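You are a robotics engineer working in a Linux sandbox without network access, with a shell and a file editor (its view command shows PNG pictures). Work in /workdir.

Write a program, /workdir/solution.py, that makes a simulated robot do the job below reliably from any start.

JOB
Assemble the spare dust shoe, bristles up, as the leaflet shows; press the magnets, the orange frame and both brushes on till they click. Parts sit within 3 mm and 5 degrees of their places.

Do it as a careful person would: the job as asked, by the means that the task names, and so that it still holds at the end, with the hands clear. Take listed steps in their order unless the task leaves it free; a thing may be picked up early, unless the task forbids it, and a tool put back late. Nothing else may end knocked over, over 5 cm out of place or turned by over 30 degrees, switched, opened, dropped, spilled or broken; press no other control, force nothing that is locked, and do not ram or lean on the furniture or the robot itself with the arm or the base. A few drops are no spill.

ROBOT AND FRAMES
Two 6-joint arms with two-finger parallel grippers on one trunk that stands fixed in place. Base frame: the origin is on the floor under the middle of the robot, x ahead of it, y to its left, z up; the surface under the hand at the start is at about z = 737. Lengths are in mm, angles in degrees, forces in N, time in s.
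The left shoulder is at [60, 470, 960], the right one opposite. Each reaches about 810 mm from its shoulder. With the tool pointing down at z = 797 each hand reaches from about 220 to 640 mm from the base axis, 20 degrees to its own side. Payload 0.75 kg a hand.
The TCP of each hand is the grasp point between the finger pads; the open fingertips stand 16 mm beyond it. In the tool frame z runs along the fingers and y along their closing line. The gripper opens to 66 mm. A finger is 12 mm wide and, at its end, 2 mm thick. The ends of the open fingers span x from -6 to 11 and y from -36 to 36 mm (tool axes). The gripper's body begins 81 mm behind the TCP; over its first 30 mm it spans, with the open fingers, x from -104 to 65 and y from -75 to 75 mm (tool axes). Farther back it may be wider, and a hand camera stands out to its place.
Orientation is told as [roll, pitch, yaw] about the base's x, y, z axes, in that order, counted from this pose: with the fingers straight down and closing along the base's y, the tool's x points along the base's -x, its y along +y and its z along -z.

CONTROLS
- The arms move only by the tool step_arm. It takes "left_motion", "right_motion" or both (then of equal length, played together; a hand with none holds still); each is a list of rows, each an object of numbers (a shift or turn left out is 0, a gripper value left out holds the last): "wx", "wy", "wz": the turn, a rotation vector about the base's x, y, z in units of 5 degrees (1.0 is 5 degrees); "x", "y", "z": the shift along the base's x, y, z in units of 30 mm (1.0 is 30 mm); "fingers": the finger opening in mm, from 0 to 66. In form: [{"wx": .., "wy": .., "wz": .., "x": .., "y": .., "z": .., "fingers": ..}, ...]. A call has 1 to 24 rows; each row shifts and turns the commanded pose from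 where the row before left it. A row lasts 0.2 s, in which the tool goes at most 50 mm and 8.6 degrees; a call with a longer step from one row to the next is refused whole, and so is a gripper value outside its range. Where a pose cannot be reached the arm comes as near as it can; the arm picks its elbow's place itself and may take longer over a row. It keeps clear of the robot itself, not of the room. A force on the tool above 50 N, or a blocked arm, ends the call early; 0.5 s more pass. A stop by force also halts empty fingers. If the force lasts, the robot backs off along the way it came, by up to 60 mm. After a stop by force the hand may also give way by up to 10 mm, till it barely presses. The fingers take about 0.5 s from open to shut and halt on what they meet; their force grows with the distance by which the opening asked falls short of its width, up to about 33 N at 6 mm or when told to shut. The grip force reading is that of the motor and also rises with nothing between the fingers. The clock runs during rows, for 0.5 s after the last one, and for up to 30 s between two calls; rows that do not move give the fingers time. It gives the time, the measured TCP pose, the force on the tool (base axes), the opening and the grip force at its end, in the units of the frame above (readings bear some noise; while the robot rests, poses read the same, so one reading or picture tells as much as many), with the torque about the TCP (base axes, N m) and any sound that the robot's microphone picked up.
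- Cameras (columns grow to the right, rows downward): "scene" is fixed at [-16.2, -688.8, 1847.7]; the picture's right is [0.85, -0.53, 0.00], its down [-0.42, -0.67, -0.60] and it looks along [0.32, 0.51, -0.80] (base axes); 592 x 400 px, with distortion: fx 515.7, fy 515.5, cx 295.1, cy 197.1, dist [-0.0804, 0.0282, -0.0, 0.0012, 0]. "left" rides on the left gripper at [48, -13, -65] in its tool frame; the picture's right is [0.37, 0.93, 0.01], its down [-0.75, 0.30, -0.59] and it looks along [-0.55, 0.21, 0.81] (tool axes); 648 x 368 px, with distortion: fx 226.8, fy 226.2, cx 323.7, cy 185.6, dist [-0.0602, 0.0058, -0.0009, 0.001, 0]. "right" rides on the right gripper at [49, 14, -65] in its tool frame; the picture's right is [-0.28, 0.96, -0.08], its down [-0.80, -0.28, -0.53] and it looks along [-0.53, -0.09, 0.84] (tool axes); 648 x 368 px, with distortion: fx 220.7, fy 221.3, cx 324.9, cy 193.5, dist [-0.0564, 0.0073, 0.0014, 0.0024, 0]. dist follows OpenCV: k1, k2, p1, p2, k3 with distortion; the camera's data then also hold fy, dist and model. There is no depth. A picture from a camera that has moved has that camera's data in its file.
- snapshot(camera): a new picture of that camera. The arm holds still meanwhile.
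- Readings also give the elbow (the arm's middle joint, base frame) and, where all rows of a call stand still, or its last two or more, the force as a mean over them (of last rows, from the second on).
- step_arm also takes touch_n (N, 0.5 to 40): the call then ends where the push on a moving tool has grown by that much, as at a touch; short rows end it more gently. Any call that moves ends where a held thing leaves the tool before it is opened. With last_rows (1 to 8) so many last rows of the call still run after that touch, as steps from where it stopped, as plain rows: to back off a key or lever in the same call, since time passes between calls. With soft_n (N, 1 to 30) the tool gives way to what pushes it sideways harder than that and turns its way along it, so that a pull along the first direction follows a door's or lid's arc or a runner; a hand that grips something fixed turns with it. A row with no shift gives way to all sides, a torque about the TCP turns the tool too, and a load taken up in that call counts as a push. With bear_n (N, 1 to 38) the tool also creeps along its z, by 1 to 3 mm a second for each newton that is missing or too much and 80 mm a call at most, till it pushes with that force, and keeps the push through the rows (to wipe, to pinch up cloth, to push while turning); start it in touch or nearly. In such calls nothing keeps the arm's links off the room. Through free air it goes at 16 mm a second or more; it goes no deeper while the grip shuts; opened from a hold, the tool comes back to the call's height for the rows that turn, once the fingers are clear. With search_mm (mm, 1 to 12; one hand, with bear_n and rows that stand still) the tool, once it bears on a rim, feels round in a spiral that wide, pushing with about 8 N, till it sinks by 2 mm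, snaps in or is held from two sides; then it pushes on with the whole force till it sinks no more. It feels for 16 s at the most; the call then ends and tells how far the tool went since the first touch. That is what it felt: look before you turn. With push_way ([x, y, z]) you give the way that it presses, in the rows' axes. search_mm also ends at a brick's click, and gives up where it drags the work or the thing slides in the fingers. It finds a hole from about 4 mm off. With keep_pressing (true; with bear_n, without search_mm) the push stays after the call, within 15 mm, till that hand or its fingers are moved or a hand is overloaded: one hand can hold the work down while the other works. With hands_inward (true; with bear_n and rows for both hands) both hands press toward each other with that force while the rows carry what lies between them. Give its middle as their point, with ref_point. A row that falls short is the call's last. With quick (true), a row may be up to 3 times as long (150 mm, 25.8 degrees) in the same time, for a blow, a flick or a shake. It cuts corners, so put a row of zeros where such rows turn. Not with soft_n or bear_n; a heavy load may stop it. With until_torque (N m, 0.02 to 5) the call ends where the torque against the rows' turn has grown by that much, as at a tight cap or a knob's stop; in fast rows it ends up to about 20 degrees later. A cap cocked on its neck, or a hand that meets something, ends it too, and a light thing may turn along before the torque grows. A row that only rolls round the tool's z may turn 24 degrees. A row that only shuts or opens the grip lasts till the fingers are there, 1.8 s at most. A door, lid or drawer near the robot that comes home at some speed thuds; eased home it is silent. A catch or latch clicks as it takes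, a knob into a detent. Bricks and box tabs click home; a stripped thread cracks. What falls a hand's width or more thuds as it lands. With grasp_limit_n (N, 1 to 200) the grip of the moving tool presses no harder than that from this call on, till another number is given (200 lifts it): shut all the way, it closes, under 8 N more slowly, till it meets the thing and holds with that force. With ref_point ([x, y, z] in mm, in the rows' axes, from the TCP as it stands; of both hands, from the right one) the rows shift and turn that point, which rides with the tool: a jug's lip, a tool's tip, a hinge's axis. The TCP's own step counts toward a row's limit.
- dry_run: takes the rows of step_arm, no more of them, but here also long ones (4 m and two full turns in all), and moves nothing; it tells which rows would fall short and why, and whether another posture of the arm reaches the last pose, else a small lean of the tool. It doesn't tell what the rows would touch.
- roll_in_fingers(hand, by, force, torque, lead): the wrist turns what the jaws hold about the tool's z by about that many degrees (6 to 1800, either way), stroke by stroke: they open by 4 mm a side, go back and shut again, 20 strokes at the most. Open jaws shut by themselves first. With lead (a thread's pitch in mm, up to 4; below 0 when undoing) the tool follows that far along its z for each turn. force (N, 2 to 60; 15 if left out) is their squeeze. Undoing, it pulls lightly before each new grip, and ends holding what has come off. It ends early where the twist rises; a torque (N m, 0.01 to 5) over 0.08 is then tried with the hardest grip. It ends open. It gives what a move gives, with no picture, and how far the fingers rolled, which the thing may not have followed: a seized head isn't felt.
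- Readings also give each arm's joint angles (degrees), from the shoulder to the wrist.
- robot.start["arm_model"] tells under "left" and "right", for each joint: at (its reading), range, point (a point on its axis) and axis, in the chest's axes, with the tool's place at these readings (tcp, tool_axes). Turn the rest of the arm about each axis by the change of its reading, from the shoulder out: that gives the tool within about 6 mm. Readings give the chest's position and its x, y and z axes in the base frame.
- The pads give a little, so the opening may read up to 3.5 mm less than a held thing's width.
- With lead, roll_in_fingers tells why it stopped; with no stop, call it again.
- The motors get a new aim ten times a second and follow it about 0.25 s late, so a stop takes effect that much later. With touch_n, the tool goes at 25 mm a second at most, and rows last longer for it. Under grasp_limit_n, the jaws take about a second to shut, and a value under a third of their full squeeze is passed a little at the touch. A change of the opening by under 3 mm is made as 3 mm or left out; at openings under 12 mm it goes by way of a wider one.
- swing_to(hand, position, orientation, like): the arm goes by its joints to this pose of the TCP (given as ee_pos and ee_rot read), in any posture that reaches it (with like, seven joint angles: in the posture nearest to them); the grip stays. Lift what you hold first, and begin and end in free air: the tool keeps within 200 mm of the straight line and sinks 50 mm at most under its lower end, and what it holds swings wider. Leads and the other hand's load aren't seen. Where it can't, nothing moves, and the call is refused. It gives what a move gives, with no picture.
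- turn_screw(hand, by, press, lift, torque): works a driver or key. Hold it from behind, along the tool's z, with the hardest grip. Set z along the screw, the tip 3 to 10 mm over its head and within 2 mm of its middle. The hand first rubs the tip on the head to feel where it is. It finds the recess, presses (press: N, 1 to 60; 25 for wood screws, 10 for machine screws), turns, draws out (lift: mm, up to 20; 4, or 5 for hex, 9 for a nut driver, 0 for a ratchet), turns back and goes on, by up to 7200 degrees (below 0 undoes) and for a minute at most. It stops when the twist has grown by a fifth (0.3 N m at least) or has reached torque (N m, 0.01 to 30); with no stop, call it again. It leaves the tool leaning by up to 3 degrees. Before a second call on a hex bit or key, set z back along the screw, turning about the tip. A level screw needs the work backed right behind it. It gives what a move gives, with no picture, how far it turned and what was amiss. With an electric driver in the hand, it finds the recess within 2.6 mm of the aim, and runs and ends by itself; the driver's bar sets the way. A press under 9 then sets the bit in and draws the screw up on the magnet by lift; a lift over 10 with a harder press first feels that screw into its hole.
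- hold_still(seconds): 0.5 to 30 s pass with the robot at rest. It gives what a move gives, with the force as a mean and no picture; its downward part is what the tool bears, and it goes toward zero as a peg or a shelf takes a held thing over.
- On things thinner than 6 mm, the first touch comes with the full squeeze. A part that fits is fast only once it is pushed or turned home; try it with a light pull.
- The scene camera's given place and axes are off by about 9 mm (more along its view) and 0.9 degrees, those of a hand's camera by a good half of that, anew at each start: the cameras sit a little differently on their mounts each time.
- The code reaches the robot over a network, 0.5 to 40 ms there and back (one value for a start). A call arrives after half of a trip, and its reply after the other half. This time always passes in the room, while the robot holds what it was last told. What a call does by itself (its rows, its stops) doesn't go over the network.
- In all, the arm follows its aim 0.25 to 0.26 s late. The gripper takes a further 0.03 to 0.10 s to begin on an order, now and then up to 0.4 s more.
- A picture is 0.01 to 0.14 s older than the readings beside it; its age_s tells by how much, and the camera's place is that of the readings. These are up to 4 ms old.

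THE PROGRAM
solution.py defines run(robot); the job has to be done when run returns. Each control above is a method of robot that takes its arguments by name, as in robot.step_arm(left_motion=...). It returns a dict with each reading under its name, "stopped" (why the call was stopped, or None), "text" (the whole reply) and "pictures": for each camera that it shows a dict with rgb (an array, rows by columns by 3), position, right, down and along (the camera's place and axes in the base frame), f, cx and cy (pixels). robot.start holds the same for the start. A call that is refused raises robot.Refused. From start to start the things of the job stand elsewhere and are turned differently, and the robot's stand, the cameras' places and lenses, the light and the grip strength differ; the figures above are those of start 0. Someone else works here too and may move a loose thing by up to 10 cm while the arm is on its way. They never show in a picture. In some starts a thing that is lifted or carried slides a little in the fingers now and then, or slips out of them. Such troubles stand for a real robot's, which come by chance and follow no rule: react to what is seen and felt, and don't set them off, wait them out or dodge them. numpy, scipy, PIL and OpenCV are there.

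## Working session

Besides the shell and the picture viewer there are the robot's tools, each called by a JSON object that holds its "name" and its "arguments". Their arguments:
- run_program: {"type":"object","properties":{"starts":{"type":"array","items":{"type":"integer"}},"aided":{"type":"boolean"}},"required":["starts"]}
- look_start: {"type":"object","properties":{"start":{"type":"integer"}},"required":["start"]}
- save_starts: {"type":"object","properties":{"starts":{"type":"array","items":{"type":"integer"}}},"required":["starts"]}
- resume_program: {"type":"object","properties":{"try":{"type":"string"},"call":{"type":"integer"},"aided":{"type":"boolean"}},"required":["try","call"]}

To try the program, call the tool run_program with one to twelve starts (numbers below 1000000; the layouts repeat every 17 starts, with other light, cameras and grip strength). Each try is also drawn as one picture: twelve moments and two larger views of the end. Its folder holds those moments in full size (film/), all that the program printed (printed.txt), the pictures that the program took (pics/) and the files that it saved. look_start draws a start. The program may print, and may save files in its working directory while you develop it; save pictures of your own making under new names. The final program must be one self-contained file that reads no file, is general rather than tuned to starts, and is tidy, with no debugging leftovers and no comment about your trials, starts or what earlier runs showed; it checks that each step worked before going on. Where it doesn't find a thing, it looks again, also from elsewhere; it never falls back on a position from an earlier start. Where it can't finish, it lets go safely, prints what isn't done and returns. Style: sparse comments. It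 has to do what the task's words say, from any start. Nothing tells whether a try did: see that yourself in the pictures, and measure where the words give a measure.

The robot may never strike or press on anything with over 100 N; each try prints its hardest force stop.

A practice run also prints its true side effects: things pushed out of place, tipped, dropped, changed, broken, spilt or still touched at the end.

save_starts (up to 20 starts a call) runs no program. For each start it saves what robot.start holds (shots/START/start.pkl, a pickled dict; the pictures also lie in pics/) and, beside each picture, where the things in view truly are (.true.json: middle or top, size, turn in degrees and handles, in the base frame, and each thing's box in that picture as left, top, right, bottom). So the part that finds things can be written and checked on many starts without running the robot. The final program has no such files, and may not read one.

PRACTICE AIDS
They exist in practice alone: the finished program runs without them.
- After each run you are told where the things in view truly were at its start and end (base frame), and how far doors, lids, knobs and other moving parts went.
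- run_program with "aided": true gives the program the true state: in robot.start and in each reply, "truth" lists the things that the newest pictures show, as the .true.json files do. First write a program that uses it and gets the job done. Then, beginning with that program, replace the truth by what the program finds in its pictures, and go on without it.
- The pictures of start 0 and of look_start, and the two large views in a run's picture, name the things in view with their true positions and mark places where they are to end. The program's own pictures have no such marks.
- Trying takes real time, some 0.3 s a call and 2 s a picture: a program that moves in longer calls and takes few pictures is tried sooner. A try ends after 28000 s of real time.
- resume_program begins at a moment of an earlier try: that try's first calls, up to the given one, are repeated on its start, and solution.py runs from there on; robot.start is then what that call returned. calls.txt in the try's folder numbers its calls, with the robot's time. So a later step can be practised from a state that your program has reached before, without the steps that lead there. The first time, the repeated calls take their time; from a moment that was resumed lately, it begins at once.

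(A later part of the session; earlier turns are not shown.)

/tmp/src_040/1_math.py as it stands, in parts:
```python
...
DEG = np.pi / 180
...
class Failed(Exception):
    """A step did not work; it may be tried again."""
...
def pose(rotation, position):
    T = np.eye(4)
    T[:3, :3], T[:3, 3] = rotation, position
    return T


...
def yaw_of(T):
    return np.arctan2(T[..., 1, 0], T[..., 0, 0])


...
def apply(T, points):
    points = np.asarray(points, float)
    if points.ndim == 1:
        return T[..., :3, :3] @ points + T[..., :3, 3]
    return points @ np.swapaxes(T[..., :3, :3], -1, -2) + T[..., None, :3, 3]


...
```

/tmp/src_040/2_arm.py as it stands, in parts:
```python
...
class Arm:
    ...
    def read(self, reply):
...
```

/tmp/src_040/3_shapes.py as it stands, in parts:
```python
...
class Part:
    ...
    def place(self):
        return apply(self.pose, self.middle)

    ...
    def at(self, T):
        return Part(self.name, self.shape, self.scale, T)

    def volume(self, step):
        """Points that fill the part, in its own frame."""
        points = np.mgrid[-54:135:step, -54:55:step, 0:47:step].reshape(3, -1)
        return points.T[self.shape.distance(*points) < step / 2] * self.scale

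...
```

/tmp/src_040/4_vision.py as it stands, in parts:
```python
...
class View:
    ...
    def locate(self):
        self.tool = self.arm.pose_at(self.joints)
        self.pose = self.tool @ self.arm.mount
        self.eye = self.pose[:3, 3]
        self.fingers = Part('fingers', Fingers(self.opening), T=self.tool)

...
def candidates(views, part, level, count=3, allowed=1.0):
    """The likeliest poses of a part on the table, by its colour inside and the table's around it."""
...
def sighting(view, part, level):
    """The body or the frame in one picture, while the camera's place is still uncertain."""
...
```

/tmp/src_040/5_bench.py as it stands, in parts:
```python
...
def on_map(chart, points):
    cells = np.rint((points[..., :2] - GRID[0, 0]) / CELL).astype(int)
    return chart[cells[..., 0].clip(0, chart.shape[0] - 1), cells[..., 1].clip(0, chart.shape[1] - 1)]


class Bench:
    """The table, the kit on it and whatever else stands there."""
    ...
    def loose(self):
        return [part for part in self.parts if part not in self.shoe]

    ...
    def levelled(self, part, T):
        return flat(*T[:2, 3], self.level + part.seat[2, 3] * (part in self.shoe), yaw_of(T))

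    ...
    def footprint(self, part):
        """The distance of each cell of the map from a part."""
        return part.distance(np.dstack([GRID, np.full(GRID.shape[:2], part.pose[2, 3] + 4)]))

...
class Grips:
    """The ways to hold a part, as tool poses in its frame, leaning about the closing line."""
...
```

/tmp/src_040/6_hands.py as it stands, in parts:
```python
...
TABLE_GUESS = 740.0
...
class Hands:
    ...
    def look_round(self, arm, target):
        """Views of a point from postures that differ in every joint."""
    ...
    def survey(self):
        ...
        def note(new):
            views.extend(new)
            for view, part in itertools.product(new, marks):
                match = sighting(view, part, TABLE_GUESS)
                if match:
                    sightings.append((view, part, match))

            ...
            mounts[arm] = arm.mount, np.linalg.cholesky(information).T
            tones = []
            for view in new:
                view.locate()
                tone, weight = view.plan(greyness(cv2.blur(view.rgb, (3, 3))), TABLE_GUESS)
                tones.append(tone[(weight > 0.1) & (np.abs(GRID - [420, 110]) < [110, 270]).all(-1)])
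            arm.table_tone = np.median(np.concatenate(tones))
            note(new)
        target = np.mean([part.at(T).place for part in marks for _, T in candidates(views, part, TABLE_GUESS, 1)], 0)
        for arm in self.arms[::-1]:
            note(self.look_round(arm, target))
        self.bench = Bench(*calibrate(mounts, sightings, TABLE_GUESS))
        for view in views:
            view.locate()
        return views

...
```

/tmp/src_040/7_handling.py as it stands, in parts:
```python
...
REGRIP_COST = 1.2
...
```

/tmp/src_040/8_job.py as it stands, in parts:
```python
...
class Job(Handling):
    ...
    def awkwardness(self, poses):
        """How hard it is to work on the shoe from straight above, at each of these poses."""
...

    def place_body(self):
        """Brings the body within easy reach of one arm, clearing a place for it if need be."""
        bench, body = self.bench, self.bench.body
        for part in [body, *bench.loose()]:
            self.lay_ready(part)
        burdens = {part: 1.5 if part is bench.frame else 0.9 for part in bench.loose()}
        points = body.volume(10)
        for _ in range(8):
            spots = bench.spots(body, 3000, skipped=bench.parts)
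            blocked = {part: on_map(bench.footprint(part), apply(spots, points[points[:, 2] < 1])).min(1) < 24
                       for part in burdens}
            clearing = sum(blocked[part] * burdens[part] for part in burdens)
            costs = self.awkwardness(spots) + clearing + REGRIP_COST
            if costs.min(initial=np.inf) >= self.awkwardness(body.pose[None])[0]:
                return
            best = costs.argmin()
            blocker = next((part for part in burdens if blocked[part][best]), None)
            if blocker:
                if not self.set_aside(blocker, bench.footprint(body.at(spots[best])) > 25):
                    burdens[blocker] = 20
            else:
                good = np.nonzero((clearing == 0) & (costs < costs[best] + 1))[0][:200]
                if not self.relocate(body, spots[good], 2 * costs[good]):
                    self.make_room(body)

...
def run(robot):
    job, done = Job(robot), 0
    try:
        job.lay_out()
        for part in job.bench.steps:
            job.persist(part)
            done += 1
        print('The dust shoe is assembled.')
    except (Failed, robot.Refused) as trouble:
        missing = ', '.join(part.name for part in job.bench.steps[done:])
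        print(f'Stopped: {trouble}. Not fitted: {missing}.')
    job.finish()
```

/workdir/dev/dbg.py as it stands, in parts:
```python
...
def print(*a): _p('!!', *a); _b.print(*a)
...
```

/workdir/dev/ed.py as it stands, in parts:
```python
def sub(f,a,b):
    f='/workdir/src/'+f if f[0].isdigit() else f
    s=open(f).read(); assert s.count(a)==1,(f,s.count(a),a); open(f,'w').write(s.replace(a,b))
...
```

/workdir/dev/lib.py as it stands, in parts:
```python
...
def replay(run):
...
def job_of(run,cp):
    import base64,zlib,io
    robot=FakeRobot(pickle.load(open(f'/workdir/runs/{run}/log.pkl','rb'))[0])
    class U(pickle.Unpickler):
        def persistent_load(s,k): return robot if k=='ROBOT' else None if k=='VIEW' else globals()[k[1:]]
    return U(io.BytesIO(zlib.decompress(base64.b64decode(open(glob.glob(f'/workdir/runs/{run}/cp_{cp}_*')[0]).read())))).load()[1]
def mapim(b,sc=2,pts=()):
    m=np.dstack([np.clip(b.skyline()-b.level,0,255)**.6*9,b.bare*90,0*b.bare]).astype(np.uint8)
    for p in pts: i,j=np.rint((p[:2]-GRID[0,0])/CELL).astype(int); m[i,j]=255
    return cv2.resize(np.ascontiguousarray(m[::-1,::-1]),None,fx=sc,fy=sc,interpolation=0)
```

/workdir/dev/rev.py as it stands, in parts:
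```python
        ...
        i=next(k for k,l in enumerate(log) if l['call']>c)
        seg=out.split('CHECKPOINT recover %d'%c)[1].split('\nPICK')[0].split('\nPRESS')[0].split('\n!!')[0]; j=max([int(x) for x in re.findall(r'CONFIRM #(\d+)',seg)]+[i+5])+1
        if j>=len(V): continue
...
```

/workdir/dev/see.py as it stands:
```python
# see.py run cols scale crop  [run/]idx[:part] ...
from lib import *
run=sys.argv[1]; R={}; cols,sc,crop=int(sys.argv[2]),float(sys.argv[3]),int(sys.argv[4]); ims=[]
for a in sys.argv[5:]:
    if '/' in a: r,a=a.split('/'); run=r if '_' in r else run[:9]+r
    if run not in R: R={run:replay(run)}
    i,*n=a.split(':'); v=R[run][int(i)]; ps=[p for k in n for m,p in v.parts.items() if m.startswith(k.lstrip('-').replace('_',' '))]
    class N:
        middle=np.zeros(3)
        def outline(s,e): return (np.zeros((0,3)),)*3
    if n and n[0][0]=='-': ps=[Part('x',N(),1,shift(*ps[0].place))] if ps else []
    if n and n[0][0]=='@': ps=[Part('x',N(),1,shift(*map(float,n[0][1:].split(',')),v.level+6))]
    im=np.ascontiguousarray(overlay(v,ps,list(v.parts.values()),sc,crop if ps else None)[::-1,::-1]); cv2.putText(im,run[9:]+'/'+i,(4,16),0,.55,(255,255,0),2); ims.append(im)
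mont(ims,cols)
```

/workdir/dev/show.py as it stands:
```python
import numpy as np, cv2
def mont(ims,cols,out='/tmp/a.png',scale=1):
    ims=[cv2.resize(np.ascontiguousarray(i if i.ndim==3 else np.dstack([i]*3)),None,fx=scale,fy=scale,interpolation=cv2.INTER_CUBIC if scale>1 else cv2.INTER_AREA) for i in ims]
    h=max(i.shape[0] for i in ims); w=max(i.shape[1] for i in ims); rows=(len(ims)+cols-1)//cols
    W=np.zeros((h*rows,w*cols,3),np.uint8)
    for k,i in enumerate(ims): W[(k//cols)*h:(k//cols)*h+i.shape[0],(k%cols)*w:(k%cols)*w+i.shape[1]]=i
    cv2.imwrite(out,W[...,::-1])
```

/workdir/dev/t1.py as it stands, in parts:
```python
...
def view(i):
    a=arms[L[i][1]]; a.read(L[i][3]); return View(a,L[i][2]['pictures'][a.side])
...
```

{"name": "run_program", "arguments": {"starts": [78,83,85,86,87,88,89,90]}}

```text
start 78: the program ran to its end; ended at 1056 s after 608 calls; force stops 0; side effects: none; picture: runs/041_start78/film.png
truly, at the start (base frame, mm): dust shoe body middle [359.0, 104.0, 743.0], turned -107.0 degrees; spindle collar middle [236.0, 240.0, 746.0], turned -77.0 degrees; hose grille middle [259.0, -147.0, 745.0], turned -49.0 degrees; magnet plug middle [390.0, -95.0, 741.0], turned -43.0 degrees; magnet plug middle [341.0, -227.0, 741.0], turned -32.0 degrees; brush frame middle [241.0, -8.0, 743.0], turned 106.0 degrees; wide brush middle [422.0, -155.0, 756.0], turned -81.0 degrees; narrow brush middle [351.0, 263.0, 756.0], turned 103.0 degrees; leaflet middle [584.0, 57.0, 868.0], turned -84.0 degrees; selector knob middle [416.0, 402.0, 747.0], turned -62.0 degrees
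truly, at the end (base frame, mm): dust shoe body middle [359.0, 104.0, 743.0], turned -107.0 degrees; spindle collar middle [370.0, 139.0, 749.0], turned 131.0 degrees; hose grille middle [347.0, 61.0, 755.0], turned -16.0 degrees; magnet plug middle [333.0, 105.0, 752.0], turned 106.0 degrees; magnet plug middle [383.0, 90.0, 752.0], turned -87.0 degrees; brush frame middle [359.0, 104.0, 758.0], turned -107.0 degrees; wide brush middle [371.0, 142.0, 781.0], turned -107.0 degrees; narrow brush middle [346.0, 60.0, 781.0], turned -107.0 degrees; crank handle middle [321.0, 451.0, 746.0], turned -81.0 degrees; selector knob middle [330.0, 502.0, 747.0], turned -113.0 degrees; jog wheel middle [257.0, 428.0, 746.0], turned -118.0 degrees; front shell middle [292.0, 560.0, 742.0], turned -65.0 degrees; selector knob middle [416.0, 402.0, 747.0], turned -62.0 degrees; controller case middle [227.0, 648.0, 745.0], turned -71.0 degrees; leaflet middle [507.0, 695.0, 868.0], turned -83.0 degrees; circuit board middle [263.0, 766.0, 753.0], turned -83.0 degrees
Trying again: the second magnet is not where it was.
The dust shoe is assembled.

start 83: the program ran to its end; ended at 935 s after 539 calls; force stops 0; side effects: none; picture: runs/041_start83/film.png
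truly, at the start (base frame, mm): dust shoe body middle [486.0, 78.0, 757.0], turned -92.0 degrees; spindle collar middle [516.0, 234.0, 760.0], turned -82.0 degrees; hose grille middle [359.0, -185.0, 759.0], turned 0.0 degrees; magnet plug middle [277.0, 92.0, 755.0], turned -71.0 degrees; magnet plug middle [577.0, 70.0, 755.0], turned 135.0 degrees; brush frame middle [354.0, 101.0, 757.0], turned -107.0 degrees; wide brush middle [512.0, 362.0, 770.0], turned -88.0 degrees; narrow brush middle [493.0, -161.0, 770.0], turned -16.0 degrees; selector knob middle [501.0, 458.0, 761.0], turned -54.0 degrees; jog wheel middle [353.0, 495.0, 760.0], turned -35.0 degrees; crank handle middle [460.0, 532.0, 760.0], turned -91.0 degrees; selector knob middle [557.0, 511.0, 761.0], turned -88.0 degrees; leaflet middle [703.0, 54.0, 882.0], turned -91.0 degrees; front shell middle [449.0, 597.0, 756.0], turned -103.0 degrees
truly, at the end (base frame, mm): dust shoe body middle [396.0, 303.0, 757.0], turned 117.0 degrees; spindle collar middle [413.0, 270.0, 763.0], turned -110.0 degrees; hose grille middle [376.0, 344.0, 768.0], turned -18.0 degrees; magnet plug middle [416.0, 320.0, 766.0], turned 15.0 degrees; magnet plug middle [369.0, 297.0, 766.0], turned -85.0 degrees; brush frame middle [396.0, 303.0, 772.0], turned 117.0 degrees; wide brush middle [414.0, 267.0, 795.0], turned 117.0 degrees; narrow brush middle [375.0, 344.0, 795.0], turned 117.0 degrees; crank handle middle [460.0, 532.0, 760.0], turned -91.0 degrees; front shell middle [449.0, 597.0, 756.0], turned -103.0 degrees; selector knob middle [501.0, 458.0, 761.0], turned -54.0 degrees; selector knob middle [557.0, 511.0, 761.0], turned -88.0 degrees
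The dust shoe is assembled.

start 85: the program ran to its end; ended at 966 s after 540 calls; force stops 0; side effects: none; picture: runs/041_start85/film.png
truly, at the start (base frame, mm): dust shoe body middle [484.0, -35.0, 745.0], turned -109.0 degrees; spindle collar middle [277.0, 144.0, 748.0], turned 3.0 degrees; hose grille middle [321.0, -286.0, 747.0], turned 130.0 degrees; magnet plug middle [519.0, -182.0, 743.0], turned 120.0 degrees; magnet plug middle [684.0, -227.0, 743.0], turned 26.0 degrees; brush frame middle [360.0, -128.0, 745.0], turned -77.0 degrees; wide brush middle [369.0, 269.0, 759.0], turned -179.0 degrees; narrow brush middle [474.0, -237.0, 759.0], turned 93.0 degrees; leaflet middle [662.0, 60.0, 869.0], turned -88.0 degrees; jog wheel middle [367.0, 396.0, 748.0], turned -65.0 degrees; selector knob middle [470.0, 380.0, 749.0], turned -90.0 degrees; crank handle middle [392.0, 455.0, 748.0], turned -85.0 degrees; selector knob middle [475.0, 444.0, 749.0], turned -114.0 degrees
truly, at the end (base frame, mm): dust shoe body middle [378.0, 103.0, 745.0], turned -116.0 degrees; spindle collar middle [395.0, 138.0, 752.0], turned -158.0 degrees; hose grille middle [357.0, 60.0, 757.0], turned 19.0 degrees; magnet plug middle [400.0, 85.0, 754.0], turned -148.0 degrees; magnet plug middle [350.0, 109.0, 754.0], turned 110.0 degrees; brush frame middle [378.0, 103.0, 761.0], turned -116.0 degrees; wide brush middle [396.0, 141.0, 785.0], turned -116.0 degrees; narrow brush middle [357.0, 59.0, 785.0], turned -116.0 degrees; jog wheel middle [367.0, 396.0, 748.0], turned -65.0 degrees; selector knob middle [475.0, 444.0, 749.0], turned -114.0 degrees; selector knob middle [470.0, 380.0, 749.0], turned -90.0 degrees; leaflet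 middle [658.0, 635.0, 869.0], turned -88.0 degrees
The dust shoe is assembled.

start 86: the program ran to its end; ended at 1036 s after 594 calls; force stops 0; side effects: none; picture: runs/041_start86/film.png
truly, at the start (base frame, mm): dust shoe body middle [450.0, 79.0, 741.0], turned -91.0 degrees; spindle collar middle [362.0, 233.0, 744.0], turned -103.0 degrees; hose grille middle [422.0, -123.0, 744.0], turned 21.0 degrees; magnet plug middle [394.0, -57.0, 740.0], turned -61.0 degrees; magnet plug middle [442.0, -77.0, 740.0], turned 155.0 degrees; brush frame middle [324.0, 57.0, 742.0], turned -100.0 degrees; wide brush middle [328.0, -127.0, 756.0], turned -169.0 degrees; narrow brush middle [495.0, 342.0, 756.0], turned 9.0 degrees; leaflet middle [656.0, -1.0, 866.0], turned -101.0 degrees
truly, at the end (base frame, mm): dust shoe body middle [460.0, 252.0, 741.0], turned 97.0 degrees; spindle collar middle [464.0, 214.0, 748.0], turned -134.0 degrees; hose grille middle [453.0, 299.0, 754.0], turned -82.0 degrees; magnet plug middle [432.0, 255.0, 751.0], turned 32.0 degrees; magnet plug middle [486.0, 262.0, 751.0], turned -125.0 degrees; brush frame middle [460.0, 252.0, 758.0], turned 97.0 degrees; wide brush middle [465.0, 211.0, 781.0], turned 97.0 degrees; narrow brush middle [453.0, 300.0, 781.0], turned 97.0 degrees; crank handle middle [456.0, 460.0, 745.0], turned -147.0 degrees; selector knob middle [593.0, 415.0, 746.0], turned -56.0 degrees
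The dust shoe is assembled.

start 87: the program ran to its end; ended at 1461 s after 880 calls; force stops 0; side effects: none; picture: runs/041_start87/film.png
truly, at the start (base frame, mm): dust shoe body middle [573.0, -4.0, 744.0], turned -82.0 degrees; spindle collar middle [469.0, 125.0, 747.0], turned -27.0 degrees; hose grille middle [399.0, -274.0, 746.0], turned 1.0 degrees; magnet plug middle [346.0, 15.0, 742.0], turned -31.0 degrees; magnet plug middle [424.0, -208.0, 742.0], turned -49.0 degrees; brush frame middle [424.0, -8.0, 744.0], turned -103.0 degrees; wide brush middle [595.0, 208.0, 758.0], turned 98.0 degrees; narrow brush middle [551.0, -201.0, 758.0], turned 20.0 degrees; crank handle middle [527.0, 378.0, 747.0], turned -113.0 degrees; jog wheel middle [397.0, 467.0, 747.0], turned -45.0 degrees
truly, at the end (base frame, mm): dust shoe body middle [420.0, -192.0, 744.0], turned -83.0 degrees; spindle collar middle [415.0, -153.0, 751.0], turned -153.0 degrees; hose grille middle [426.0, -240.0, 756.0], turned 7.0 degrees; magnet plug middle [448.0, -195.0, 753.0], turned -173.0 degrees; brush frame middle [420.0, -192.0, 760.0], turned -83.0 degrees; wide brush middle [415.0, -150.0, 784.0], turned -83.0 degrees; narrow brush middle [425.0, -240.0, 784.0], turned -83.0 degrees; jog wheel middle [397.0, 467.0, 747.0], turned -45.0 degrees; controller case middle [481.0, 616.0, 746.0], turned -80.0 degrees; crank handle middle [527.0, 378.0, 747.0], turned -113.0 degrees; front shell middle [549.0, 522.0, 743.0], turned -83.0 degrees; selector knob middle [561.0, 455.0, 748.0], turned -106.0 degrees
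Trying again: the body has moved.
Trying again: the left hand lost its hold.
Trying again: the left hand lost its hold.
The dust shoe is assembled.

start 88: the program ran to its end; ended at 959 s after 544 calls; force stops 0; side effects: none; picture: runs/041_start88/film.png
truly, at the start (base frame, mm): dust shoe body middle [556.0, 84.0, 748.0], turned -80.0 degrees; spindle collar middle [479.0, 392.0, 751.0], turned 176.0 degrees; hose grille middle [446.0, -109.0, 751.0], turned -82.0 degrees; magnet plug middle [622.0, -97.0, 746.0], turned -36.0 degrees; magnet plug middle [352.0, -5.0, 746.0], turned -103.0 degrees; brush frame middle [405.0, 101.0, 749.0], turned -86.0 degrees; wide brush middle [539.0, 261.0, 762.0], turned -110.0 degrees; narrow brush middle [537.0, -84.0, 762.0], turned -84.0 degrees; leaflet middle [760.0, 162.0, 873.0], turned -91.0 degrees
truly, at the end (base frame, mm): dust shoe body middle [453.0, 384.0, 748.0], turned -170.0 degrees; spindle collar middle [492.0, 391.0, 755.0], turned 5.0 degrees; hose grille middle [407.0, 376.0, 760.0], turned -125.0 degrees; magnet plug middle [442.0, 410.0, 757.0], turned -124.0 degrees; magnet plug middle [452.0, 356.0, 757.0], turned -64.0 degrees; brush frame middle [453.0, 384.0, 764.0], turned -170.0 degrees; wide brush middle [494.0, 392.0, 788.0], turned -170.0 degrees; narrow brush middle [406.0, 376.0, 788.0], turned -170.0 degrees; jog wheel middle [493.0, 547.0, 751.0], turned -81.0 degrees; selector knob middle [578.0, 507.0, 751.0], turned -71.0 degrees; front shell middle [528.0, 641.0, 747.0], turned -96.0 degrees; crank handle middle [577.0, 572.0, 751.0], turned -143.0 degrees; controller case middle [483.0, 757.0, 750.0], turned -83.0 degrees
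The dust shoe is assembled.

start 89: the program ran to its end; ended at 994 s after 551 calls; force stops 0; side effects: none; picture: runs/041_start89/film.png
truly, at the start (base frame, mm): dust shoe body middle [461.0, 158.0, 747.0], turned -78.0 degrees; spindle collar middle [274.0, 334.0, 750.0], turned 48.0 degrees; hose grille middle [321.0, -35.0, 749.0], turned -176.0 degrees; magnet plug middle [377.0, -17.0, 745.0], turned -13.0 degrees; magnet plug middle [377.0, -80.0, 745.0], turned 122.0 degrees; brush frame middle [317.0, 127.0, 747.0], turned -94.0 degrees; wide brush middle [421.0, 383.0, 761.0], turned 88.0 degrees; narrow brush middle [458.0, -68.0, 761.0], turned 162.0 degrees; selector knob middle [500.0, 500.0, 751.0], turned -46.0 degrees; selector knob middle [437.0, 524.0, 751.0], turned -105.0 degrees; crank handle middle [417.0, 574.0, 750.0], turned -124.0 degrees; leaflet middle [658.0, 130.0, 872.0], turned -83.0 degrees; jog wheel middle [271.0, 561.0, 751.0], turned -102.0 degrees; front shell middle [337.0, 650.0, 746.0], turned -89.0 degrees
truly, at the end (base frame, mm): dust shoe body middle [411.0, 180.0, 747.0], turned 87.0 degrees; spindle collar middle [409.0, 141.0, 754.0], turned 49.0 degrees; hose grille middle [413.0, 228.0, 759.0], turned 43.0 degrees; magnet plug middle [439.0, 185.0, 756.0], turned 87.0 degrees; magnet plug middle [383.0, 188.0, 756.0], turned 155.0 degrees; brush frame middle [411.0, 180.0, 763.0], turned 87.0 degrees; wide brush middle [408.0, 138.0, 787.0], turned 87.0 degrees; narrow brush middle [413.0, 229.0, 787.0], turned 87.0 degrees; jog wheel middle [271.0, 561.0, 751.0], turned -102.0 degrees; selector knob middle [437.0, 524.0, 751.0], turned -105.0 degrees; front shell middle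 [337.0, 650.0, 746.0], turned -89.0 degrees; selector knob middle [500.0, 500.0, 751.0], turned -46.0 degrees; controller case middle [342.0, 749.0, 750.0], turned -83.0 degrees; leaflet middle [583.0, 767.0, 872.0], turned -83.0 degrees
The dust shoe is assembled.

start 90: the program ran to its end; ended at 821 s after 478 calls; force stops 0; side effects: none; picture: runs/041_start90/film.png
truly, at the start (base frame, mm): dust shoe body middle [576.0, 57.0, 746.0], turned -88.0 degrees; spindle collar middle [570.0, 340.0, 749.0], turned -16.0 degrees; hose grille middle [434.0, -20.0, 748.0], turned 64.0 degrees; magnet plug middle [354.0, -135.0, 744.0], turned 19.0 degrees; magnet plug middle [491.0, -193.0, 744.0], turned 160.0 degrees; brush frame middle [426.0, 120.0, 747.0], turned 100.0 degrees; wide brush middle [541.0, -93.0, 760.0], turned 135.0 degrees; narrow brush middle [416.0, 319.0, 760.0], turned 113.0 degrees
truly, at the end (base frame, mm): dust shoe body middle [466.0, 428.0, 746.0], turned 171.0 degrees; spindle collar middle [503.0, 422.0, 753.0], turned 22.0 degrees; hose grille middle [421.0, 435.0, 758.0], turned 82.0 degrees; magnet plug middle [456.0, 403.0, 755.0], turned 40.0 degrees; magnet plug middle [464.0, 454.0, 755.0], turned 126.0 degrees; brush frame middle [466.0, 428.0, 762.0], turned 172.0 degrees; wide brush middle [505.0, 422.0, 784.0], turned 172.0 degrees; narrow brush middle [421.0, 434.0, 784.0], turned 172.0 degrees; jog wheel middle [432.0, 556.0, 750.0], turned -147.0 degrees; front shell middle [551.0, 625.0, 746.0], turned -93.0 degrees; selector knob middle [598.0, 490.0, 751.0], turned -137.0 degrees; crank handle middle [612.0, 532.0, 750.0], turned -61.0 degrees; selector knob middle [655.0,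 438.0, 751.0], turned -107.0 degrees
The dust shoe is assembled.
```

```bash
cd /workdir && dev/brief.sh 041
```

```text
== /workdir/runs/041_start78

[first magnet 80 level 735.6 scale 0.925] first:R[341,-229]/0 put first:R[342,-144]/0 put first:L[336,-57]/34 put first:L[429,336]/0 ins..@8 press <snap> h0.5 
[second magnet 184] second:R[390,-98]/0 (t#38) !! Trying again: the second magnet is not where it was. 
[recover 192] no(#45second) wide:R[422,-161]/0 put second:R[475,-86]/27 put second:R[399,-63]/34 put second:L[411,42]/0 ins. <snap>@8 
[collar 305] collar:L[239,239]/24 (h#63) ins.@8 press@8 h0.4 
[grille 349] grille:R[258,-148]/12 put grille:L[366,-15]/0 ins.@8 press@8 h0.5 
[frame 411] wide:R[312,-138]/0 put frame:L[242,-9]/24 put frame:L[354,-51]/0 ins. <snap>@8 
[wide brush 483] wide:R[411,-174]/0 put wide:L[348,-66]/0 ins.@8 t0.2/ press@17 <snap>@24 h-14.1 
[narrow brush 556] narrow:L[354,265]/0 ins.@8 t0.3/ press@24 <snap>@30 h-13.8 !! The dust shoe is assembled. cpu 96 MB 503
== /workdir/runs/041_start83

[first magnet 80 level 747.6 scale 0.939] body:L[484,76]/0 put first:L[576,67]/27 put first:R[468,21]/34 put first:L[453,66]/0 ins......@8 press <snap> h1.4 
[second magnet 206] second:L[275,91]/9 put second:L[423,75]/34 put second:L[417,45]/0 ins.@8 press <snap> h1.3 
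[collar 277] collar:L[515,231]/0 ins.@8 press@8 h1.3 
[grille 315] grille:R[356,-187]/0 put grille:L[357,-18]/0 ins.@8 press@8 h1.3 
[frame 376] frame:L[352,99]/0 ins.@8 press@24 <snap>@30 h1.0 
[wide brush 417] wide:L[512,357]/0 ins.@8 t0.2/ press@17 <snap>@24 h-15.3 
[narrow brush 467] narrow:R[493,-165]/0 put narrow:L[387,6]/0 ins.@8 t0.2/ press@17 <snap>@24 h-13.8 !! The dust shoe is assembled. cpu 88 MB 416
== /workdir/runs/041_start85

[first magnet 77 level 735.4 scale 0.985] body:R[483,-40]/0 put narrow:R[471,-239]/0 put first:R[516,-187]/9 put first:R[441,-102]/34 put first:R[435,-225]/0 put first:L[354,-18]/0 ins.. <snap>@8 
[second magnet 214] second:R[681,-234]/34 put second:R[453,-183]/0 put second:L[345,-21]/0 ins. <snap>@8 
[collar 277] collar:L[279,141]/0 ins.@8 press@8 h-0.1 
[grille 317] grille:R[318,-289]/12 ins.@8 press@8 h0.5 
[frame 362] frame:R[359,-133]/24 ins.@8 press@40 h0.5 press@24 <snap>@30 h0.5 
[wide brush 428] wide:L[368,266]/0 ins.@8 t0.9/ press@17 <snap>@24 h-14.5 
[narrow brush 481] narrow:R[441,-12]/0 ins (t#87).o@8 t3.0/ press (t#91)@8 <snap>@17 h-14.1 !! The dust shoe is assembled. cpu 83 MB 511
== /workdir/runs/041_start86

[first magnet 81 level 733.1 scale 0.971] narrow:L[497,342]/0 put body:L[449,79]/0 put first:R[393,-57]/0 put first:L[396,-39]/44 put first:L[405,141]/0 ins. <snap>@8 
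[second magnet 190] second:R[442,-79]/34 put second:L[453,63]/0 ins....... <snap>@8 
[collar 281] collar:L[361,232]/0 ins.@8 press@8 h1.1 
[grille 323] grille:R[421,-125]/12 put grille:L[405,39]/0 ins..@8 press@8 h1.4 
[frame 391] frame:L[323,56]/0 ins.......@8 press (t#82)@17 <snap>@24 h1.0 
[wide brush 471] wide:R[324,-128]/0 put wide:L[405,0]/0 ins.o@8 t1.2/ press@17 <snap>@24 h-11.6 
[narrow brush 542] narrow:L[573,309]/0 ins.o@8 t1.8/ press@17 <snap>@24 h-14.1 !! The dust shoe is assembled. cpu 90 MB 496
== /workdir/runs/041_start87

[first magnet 79 level 735.3 scale 0.992] body:L[573,-6]/36 (t#22) #22 !! Trying again: the body has moved. 
[recover 85] frame:L[424,-10]/0 put frame:L[468,249]/0 <stopped in row 4 (left hand): the held thing left the tool;> !! Trying again: the left hand lost its hold. 
[recover 153] frame:L[470,248]/0 <stopped in row 4 (left hand): the held thing left the tool;> !! Trying again: the left hand lost its hold. 
[recover 200] frame:L[471,247]/0 put frame:L[423,6]/0 put frame:L[441,243]/0 put frame:L[426,18]/0 put frame:L[444,222]/0 put frame:L[432,-9]/12 put frame:L[447,222]/12 put frame:L[429,9]/12 put first:R[423,-209]/34 put first:R[465,-135]/36 ins....@8 press <snap>@8 h0.4 
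[second magnet 480] grille:R[398,-276]/0 put body:R[568,-55]/36 put second:L[347,14]/0 put second:L[420,75]/39 put second:R[378,-6]/0 ins. <snap>@8 
[collar 583] collar:L[470,123]/0 put collar:R[390,6]/0 ins.@8 press@8 h0.6 
[grille 647] grille:R[432,-54]/0 ins.@8 press@8 h0.7 
[frame 687] frame:L[450,228]/12 put frame:R[441,-3]/0 ins..@8 press (t#149)@8 <snap>@17 h0.6 
[wide brush 758] wide:L[596,209]/0 put wide:R[423,0]/0 ins.@8 t1.2/ press@17 <snap>@24 h-13.6 
[narrow brush 830] narrow:R[554,-202]/0 ins.@8 t0.3/ press@17 <snap>@24 h-16.5 !! The dust shoe is assembled. cpu 122 MB 496
== /workdir/runs/041_start88

[first magnet 78 level 739.9 scale 0.975] collar:L[483,390]/0 put body:L[558,82]/12 put first:R[352,-5]/0 put first:L[408,-27]/44 put first:L[495,192]/0 ins. <snap>@8 
[second magnet 183] narrow:R[537,-89]/12 put second:R[622,-100]/34 put second:R[504,-117]/9 put second:L[360,6]/0 ins. <snap>@8 
[collar 271] collar:L[441,258]/0 ins.@8 press@8 h-0.7 
[grille 314] grille:R[446,-110]/0 put grille:L[372,-21]/0 ins.@8 press@8 h-0.2 
[frame 378] frame:L[407,100]/0 ins..@8 press@17 <snap>@24 h-0.1 
[wide brush 423] wide:L[541,255]/0 ins.o@8 t1.0/ press@17 <snap>@24 h-13.7 
[narrow brush 473] narrow:L[471,-36]/24 put narrow:L[477,204]/0 ins.@8 t1.3/ press@17 <snap>@24 h-15.5 !! The dust shoe is assembled. cpu 88 MB 503
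== /workdir/runs/041_start89
no(#18collar) no(#19collar) search search search search search search search search 
[first magnet 112 level 737.2 scale 0.994] no(#37collar) frame:L[308,128]/0 put body:L[452,158]/0 put first:R[368,-80]/9 put first:L[378,12]/34 put first:L[333,243]/0 ins...@8 press <snap> h1.0 
[second magnet 267] second:L[368,-17]/34 put second:L[390,60]/0 ins. <snap>@8 
[collar 309] collar:L[340,324]/0 ins.@8 press@8 h1.1 
[grille 347] grille:L[309,-34]/0 ins.@8 press@8 h0.9 
[frame 386] frame:L[573,432]/24 ins (t#85).@8 press@17 <snap>@24 h0.9 
[wide brush 431] wide:L[415,386]/0 ins.@8 t0.6/ press@17 <snap>@24 h-14.2 
[narrow brush 478] narrow:R[446,-67]/0 put narrow:L[378,6]/0 ins.@8 t0.3/ press@17 <snap>@24 h-16.5 !! The dust shoe is assembled. cpu 111 MB 526
== /workdir/runs/041_start90

[first magnet 78 level 737.9 scale 0.927] body:L[572,62]/12 put first:R[352,-132]/44 put first:L[429,96]/0 ins. <snap>@8 
[second magnet 154] second:R[488,-189]/44 put second:L[357,21]/0 ins..@8 <snap> 
[collar 209] collar:L[564,344]/0 ins.@8 press@8 h0.8 
[grille 254] grille:L[430,-14]/12 put grille:L[501,195]/0 ins.@8 press@8 h0.9 
[frame 314] frame:L[421,125]/0 ins.@8 press (t#63)@17 <snap>@24 h0.5 
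[wide brush 358] wide:R[536,-86]/0 (h#66) put wide:L[420,0]/0 ins.@8 t0.9/ press <snap>@8 h-10.9 
[narrow brush 429] narrow:L[409,326]/0 ins.@8 t1.9/ press@8 <snap>@17 h-13.9 !! The dust shoe is assembled. cpu 76 MB 416
```

View /workdir/runs/041_start87/film.png

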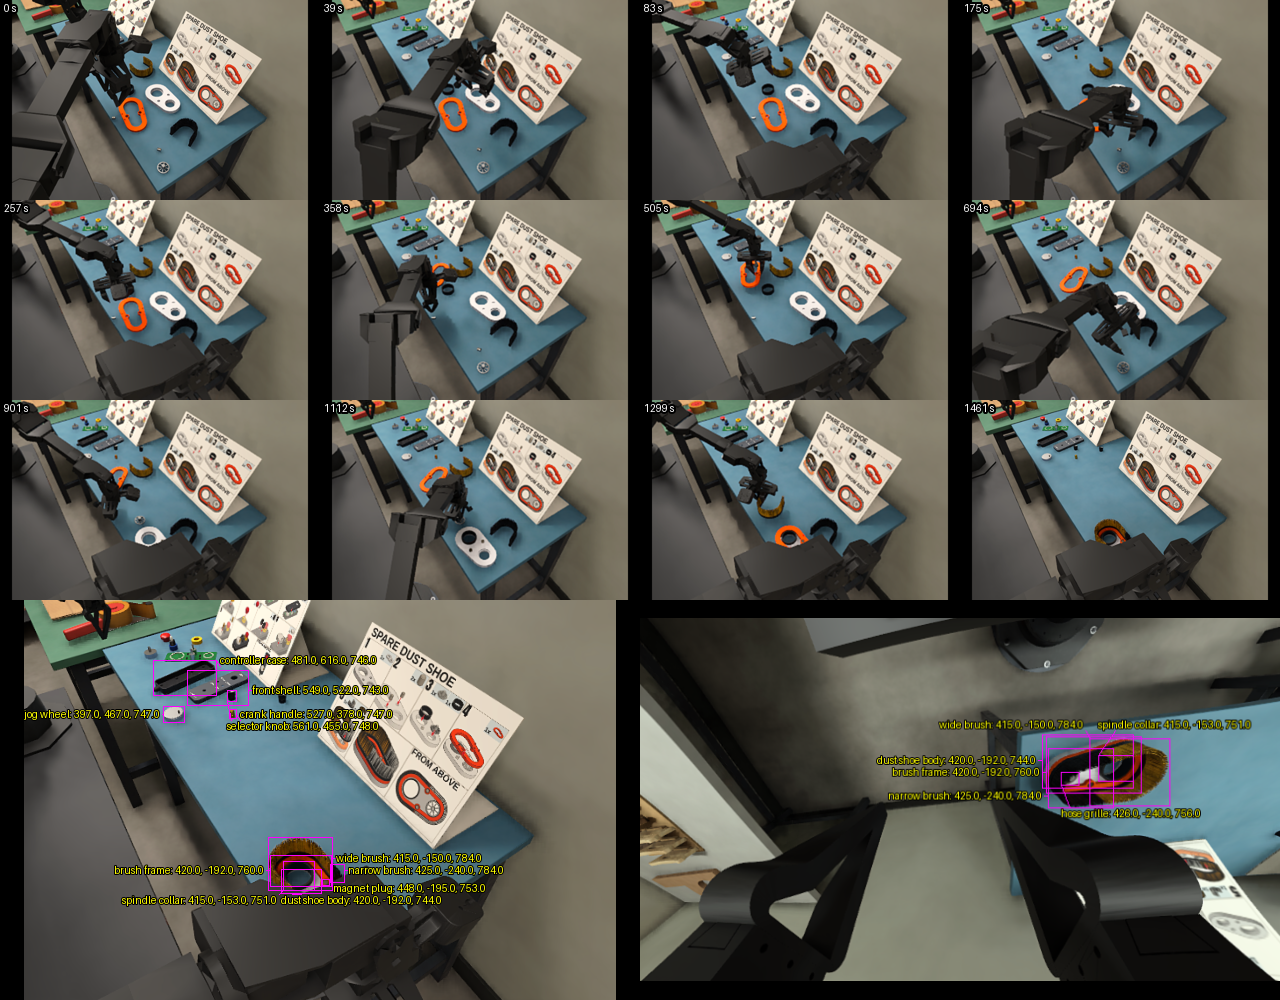

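```bash
cd /workdir && head -24 runs/041_start89/out.txt; cd dev; python3 see.py 041_start89 2 1 0 18 19 37 38
```

```text
CONFIRM #14 body [452. 158.] True Body [451.9 157.8 753.1] dz 0.0 tilt 0.0
CONFIRM #15 frame [307. 128.] True Frame [307.6 128.3 741.2] dz 0.0 tilt 0.0
CONFIRM #16 wide brush [414. 386.] True Brush [414.7 386.3 741.2] dz 0.0 tilt 0.0
CONFIRM #17 narrow brush [444. -66.] True Brush [446.4 -66.5 741.2] dz 0.0 tilt 0.0
CONFIRM #18 collar [266. 335.] False Collar
CONFIRM #19 collar [266. 335.] False Collar
SEARCH [432. 528. 737.]
SEARCH [372. 384. 737.]
SEARCH [468. 426. 737.]
SEARCH [495. 501. 737.]
SEARCH [435. -57. 737.]
SEARCH [444. 654. 737.]
SEARCH [408. 573. 737.]
SEARCH [453. 102. 737.]
CONFIRM #28 grille [310. -33.] True Grille [309.4 -34.4 743.1] dz 0.0 tilt 0.0
CONFIRM #29 first magnet [369. -80.] True LyingMagnet [368.  -80.2 743.1] dz 0.0 tilt 0.0
CONFIRM #30 second magnet [367. -15.] True LyingMagnet [368.1 -17.3 743.1] dz 0.0 tilt 0.0
CHECKPOINT first magnet 112 level 737.2 scale 0.994
CONFIRM #37 collar [266. 335.] False Collar
CONFIRM #38 collar [340. 323.] True Collar [340.1 323.7 748.1] dz 0.0 tilt 0.0
PICK frame left at [308. 128.] grip [ 0. 42.  1.] lean 0 call 137
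   track #39 frame  [-0.14 -0.06 -0.17] share 0.75 n 161 
   track #40 frame  [-0.24 -0.32 -0.06] share 0.76 n 136 
   settle x1 [-0.12 -0.54 -0.25 -0.02  0.    0.3 ]
```

View /tmp/a.png

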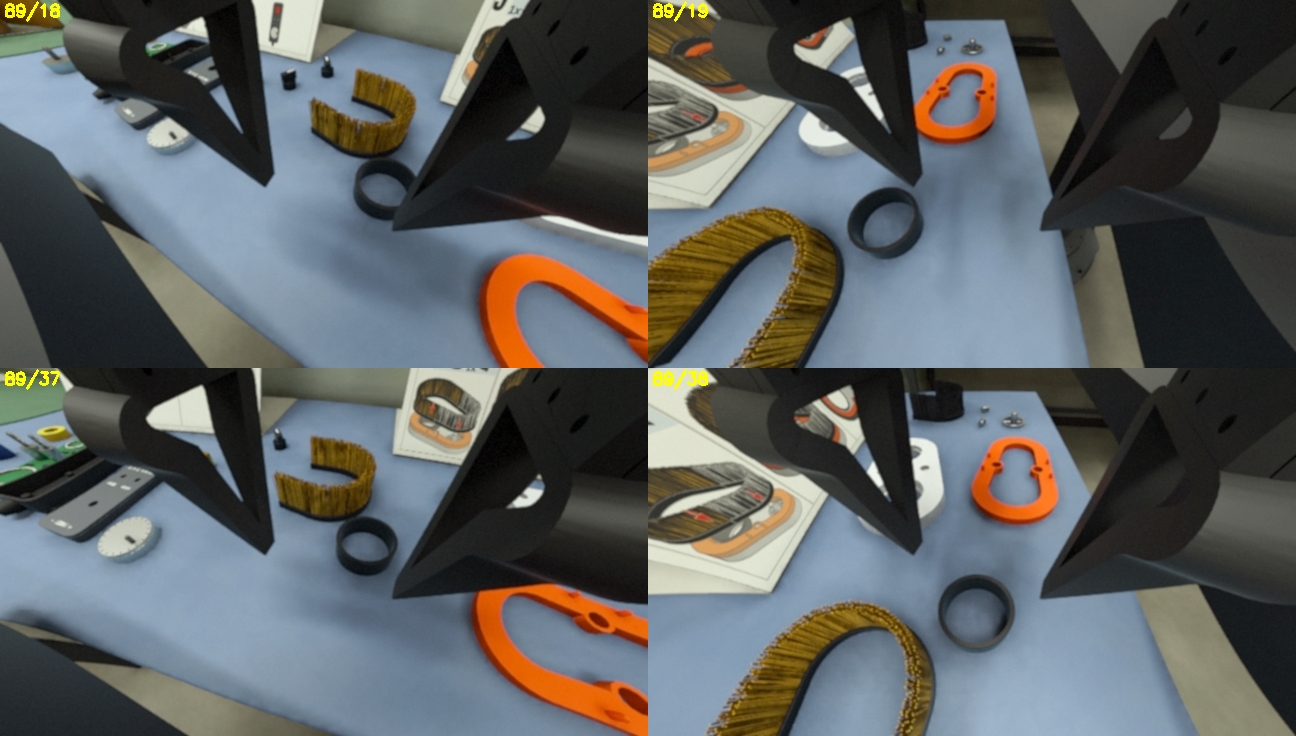

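```bash
cd /workdir/dev && cat > /tmp/g.py <<'E'
from lib import *
job=job_of('041_start87',200); b=job.bench; body=b.body
b.place(b.frame,b.levelled(b.frame,b.frame.last))
print([(p.name,p.place.round()) for p in b.parts], yaw_of(body.pose)/DEG)
g=Grips(b,body); c=job.costs(g,[body.pose],[body])[:,0]; print(np.isfinite(c).sum(1), c.min(1))
print('awk',b.awkwardness(body.pose[None]))
burdens = {part: 1.5 if part is b.frame else 0.9 for part in b.loose()}; points=body.volume(10)
spots=b.spots(body,3000,skipped=b.parts)
blocked = {part: on_map(b.footprint(part), apply(spots, points[points[:, 2] < 1])).min(1) < 24 for part in burdens}
clearing = sum(blocked[part] * burdens[part] for part in burdens)
costs = job.awkwardness(spots) + clearing + REGRIP_COST
E
sed -i 's/b.awkwardness/job.awkwardness/' /tmp/g.py; cat >> /tmp/g.py <<'E'
ok=np.isfinite((job.costs(g,spots,[body],np.isfinite(c)[:,None])).min((0,2)))
print(len(spots),(clearing==0).sum(),ok.sum(),(ok&(clearing==0)).sum())
for k in np.argsort(costs)[:4]: print(apply(spots[k],body.middle).round(),costs[k],clearing[k],ok[k])
for k in [k for k in np.argsort(costs) if ok[k]][:6]: print(apply(spots[k],body.middle).round(),costs[k],clearing[k],ok[k])
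mont([mapim(b)],1)
E
python3 - < /tmp/g.py
```

```text
[('body', array([565., -56., 751.])), ('frame', array([471., 248., 739.])), ('wide brush', array([596., 209., 739.])), ('narrow brush', array([ 554., -202.,  739.])), ('collar', array([470., 123., 746.])), ('grille', array([ 398., -276.,  741.])), ('first magnet', array([ 424., -210.,  741.])), ('second magnet', array([346.,  14., 741.]))] -82.87773528016572
[ 0 11] [ inf 0.28]
awk [13.79]Traceback (most recent call last):
  File "<stdin>", line 11, in <module>
NameError: name 'jojob' is not defined
```

```bash
cd /workdir/dev && sed -i 's/jojob/job/' /tmp/g.py; python3 - < /tmp/g.py
```

```text
[('body', array([565., -56., 751.])), ('frame', array([471., 248., 739.])), ('wide brush', array([596., 209., 739.])), ('narrow brush', array([ 554., -202.,  739.])), ('collar', array([470., 123., 746.])), ('grille', array([ 398., -276.,  741.])), ('first magnet', array([ 424., -210.,  741.])), ('second magnet', array([346.,  14., 741.]))] -82.87773528016572
[ 0 11] [ inf 0.28]
awk [13.79]
3000 484 839 219
[414. 273. 751.] 3.6632921859424705 1.5 False
[429. 258. 751.] 3.6632921859424705 1.5 False
[429. 267. 751.] 3.6632921859424705 1.5 False
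[411. 252. 751.] 3.6632921859424705 1.5 False
[ 426. -210.  751.] 3.9000000000000004 1.8 True
[ 417. -135.  751.] 4.113749900501102 0.9 True
[ 456. -201.  751.] 4.139767049039326 1.8 True
[ 438. -171.  751.] 4.310899464291796 1.8 True
[ 450. -180.  751.] 4.37826917655953 1.8 True
[ 447. -174.  751.] 4.409767008121247 1.8 True
```

```bash
cd /workdir/dev && python3 - <<'E'
from ed import *
sub('8_job.py', '''    def place_body(self):
''', '''    def out_of_carry(self, spots):
        """Which spots the body cannot be carried to in one go, given that a hand can take it."""
        body, grips = self.bench.body, Grips(self.bench, self.bench.body)
        taking = self.costs(grips, [body.pose], [body])
        handy = taking < np.sort(taking)[..., 10:11]
        return handy.any() & np.isinf(self.costs(grips, spots, self.bench.parts, handy).min((0, 2)))

    def place_body(self):
''')
sub('8_job.py', "costs = self.awkwardness(spots) + clearing + REGRIP_COST", "costs = self.awkwardness(spots) + clearing + REGRIP_COST + 4 * self.out_of_carry(spots)")
E
cat > /tmp/g.py <<'E'
from lib import *
import time,os
L=[('041_start87',200)]+[(os.path.basename(d),int(glob.glob(d+'/cp_*_firstmagnet.z')[0].split('cp_')[1].split('_')[0])) for d in sorted(glob.glob('/workdir/runs/03[69]*')+glob.glob('/workdir/runs/041*'))]
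for run,cp in L:
    job=job_of(run,cp); b=job.bench; body=b.body
    for p in b.parts:
        if p.pose is None: b.place(p,b.levelled(p,p.last))
    burdens = {part: 1.5 if part is b.frame else 0.9 for part in b.loose()}; points=body.volume(10)
    spots=b.spots(body,3000,skipped=b.parts)
    blocked = {part: on_map(b.footprint(part), apply(spots, points[points[:, 2] < 1])).min(1) < 24 for part in burdens}
    clearing = sum(blocked[part] * burdens[part] for part in burdens)
    c = job.awkwardness(spots) + clearing + REGRIP_COST; t=time.time(); o=job.out_of_carry(spots); t=time.time()-t; d=c+4*o
    print(run,'now %.1f'%job.awkwardness(body.pose[None])[0],'old %.2f'%c.min(),apply(spots[c.argmin()],body.middle)[:2].round(),'new %.2f'%d.min(),apply(spots[d.argmin()],body.middle)[:2].round(),'out %.2f %.1fs'%(o.mean(),t))
E
python3 - < /tmp/g.py
```

```text
041_start87 now 13.8 old 3.66 [429. 282.] new 4.24 [ 453. -195.] out 0.70 0.3s
036_start54 now 14.1 old 3.00 [453. 405.] new 3.00 [453. 405.] out 0.35 0.4s
036_start61 now 1.9 old 3.60 [360.  93.] new 3.60 [360.  93.] out 0.10 0.6s
036_start62 now 13.2 old 3.13 [450. 270.] new 3.13 [450. 270.] out 0.38 0.4s
036_start63 now 7.6 old 2.64 [375. 282.] new 2.64 [375. 282.] out 0.07 0.7s
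036_start64 now 15.3 old 2.40 [441. 330.] new 2.40 [441. 330.] out 0.25 0.5s
036_start65 now 5.6 old 2.03 [423. 228.] new 2.03 [423. 228.] out 0.08 0.6s
036_start66 now 7.9 old 1.99 [384. 303.] new 1.99 [384. 303.] out 0.16 0.5s
036_start67 now 16.2 old 3.43 [387. 150.] new 3.43 [387. 150.] out 0.25 0.4s
039_start76 now 13.7 old 3.30 [423. 270.] new 3.30 [423. 270.] out 0.19 0.5s
039_start77 now 5.6 old 3.21 [453. 312.] new 3.21 [453. 312.] out 0.13 0.6s
039_start78 now 1.9 old 3.24 [357.  96.] new 3.24 [357.  96.] out 0.10 0.6s
039_start79 now 13.0 old 3.13 [474. 276.] new 3.13 [474. 276.] out 0.37 0.4s
039_start80 now 7.6 old 2.64 [372. 297.] new 2.64 [372. 297.] out 0.07 0.6s
039_start81 now 15.3 old 2.62 [432. 336.] new 2.62 [432. 336.] out 0.25 0.5s
039_start82 now 5.3 old 1.89 [420. 240.] new 1.89 [420. 240.] out 0.10 0.6s
039_start84 now 16.1 old 3.43 [381. 156.] new 3.43 [381. 156.] out 0.25 0.5s
041_start78 now 1.9 old 2.70 [354. 114.] new 2.70 [354. 114.] out 0.10 0.6s
041_start83 now 7.9 old 1.99 [384. 294.] new 1.99 [384. 294.] out 0.18 0.5s
041_start85 now 14.3 old 3.00 [372.  99.] new 3.34 [387.  99.] out 0.19 0.5s
041_start86 now 6.8 old 2.93 [372. 294.] new 2.93 [372. 294.] out 0.12 0.6s
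041_start87 now 14.3 old 2.24 [438. 267.] new 2.24 [438. 267.] out 0.47 0.4s
041_start88 now 14.3 old 3.00 [426. 336.] new 3.00 [426. 336.] out 0.36 0.4s
041_start89 now 6.0 old 2.48 [387. 339.] new 2.48 [387. 339.] out 0.13 0.5s
041_start90 now 16.2 old 2.12 [453. 429.] new 2.12 [453. 429.] out 0.34 0.4s
```

```bash
cd /workdir/dev && python3 - <<'E'
from ed import *
sub('6_hands.py', """        target = np.mean([part.at(T).place for part in marks for _, T in candidates(views, part, TABLE_GUESS, 1)], 0)
        for arm in self.arms[::-1]:
            note(self.look_round(arm, target))
""", """        places = [part.at(T).place for part in marks for _, T in candidates(views, part, TABLE_GUESS, 1)]
        for target in [np.mean(places, 0), *places] if places else []:
            for arm in self.arms[::-1]:
                note(self.look_round(arm, target))
            if all(sum(view.arm is arm for view, _, _ in sightings) > 2 for arm in self.arms):
                break
        if len({view.arm for view, _, _ in sightings}) < 2:
            raise Failed('the body and the frame are not to be seen')
""")
sub('8_job.py', "    except (Failed, robot.Refused) as trouble:\n        missing", "    except Exception as trouble:\n        missing")
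E
cat > /tmp/g.py <<'E'
from lib import *
import os,re
for d in sorted(glob.glob('/workdir/runs/041*')+glob.glob('/workdir/runs/039*')):
    run=os.path.basename(d); n=int(re.search(r'CONFIRM #(\d+)',open(d+'/out.txt').read())[1]); vs=replay(run)[:n]; b=Bench(740,.97); c={'left':0,'right':0}
    for v in vs:
        v.arm.offsets=np.zeros(6); v.locate()
        for p in (b.body,b.frame): c[v.arm.side]+=bool(sighting(v,p,740))
    print(run,n,c,flush=True)
E
time python3 - < /tmp/g.py; cd ..; dev/build.sh dev/dbg.py
```

```text
039_start76 14 {'left': 7, 'right': 12}
039_start77 14 {'left': 13, 'right': 10}
039_start78 14 {'left': 10, 'right': 9}
039_start79 14 {'left': 11, 'right': 12}
039_start80 14 {'left': 11, 'right': 10}
039_start81 14 {'left': 8, 'right': 10}
039_start82 14 {'left': 12, 'right': 11}
039_start84 14 {'left': 10, 'right': 12}
041_start78 14 {'left': 10, 'right': 10}
041_start83 14 {'left': 13, 'right': 10}
041_start85 14 {'left': 10, 'right': 12}
041_start86 14 {'left': 12, 'right': 11}
041_start87 14 {'left': 6, 'right': 13}
041_start88 14 {'left': 13, 'right': 10}
041_start89 14 {'left': 13, 'right': 8}
041_start90 14 {'left': 12, 'right': 10}
real	3m54.610s
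user	3m50.216s
sys	0m2.580s
```

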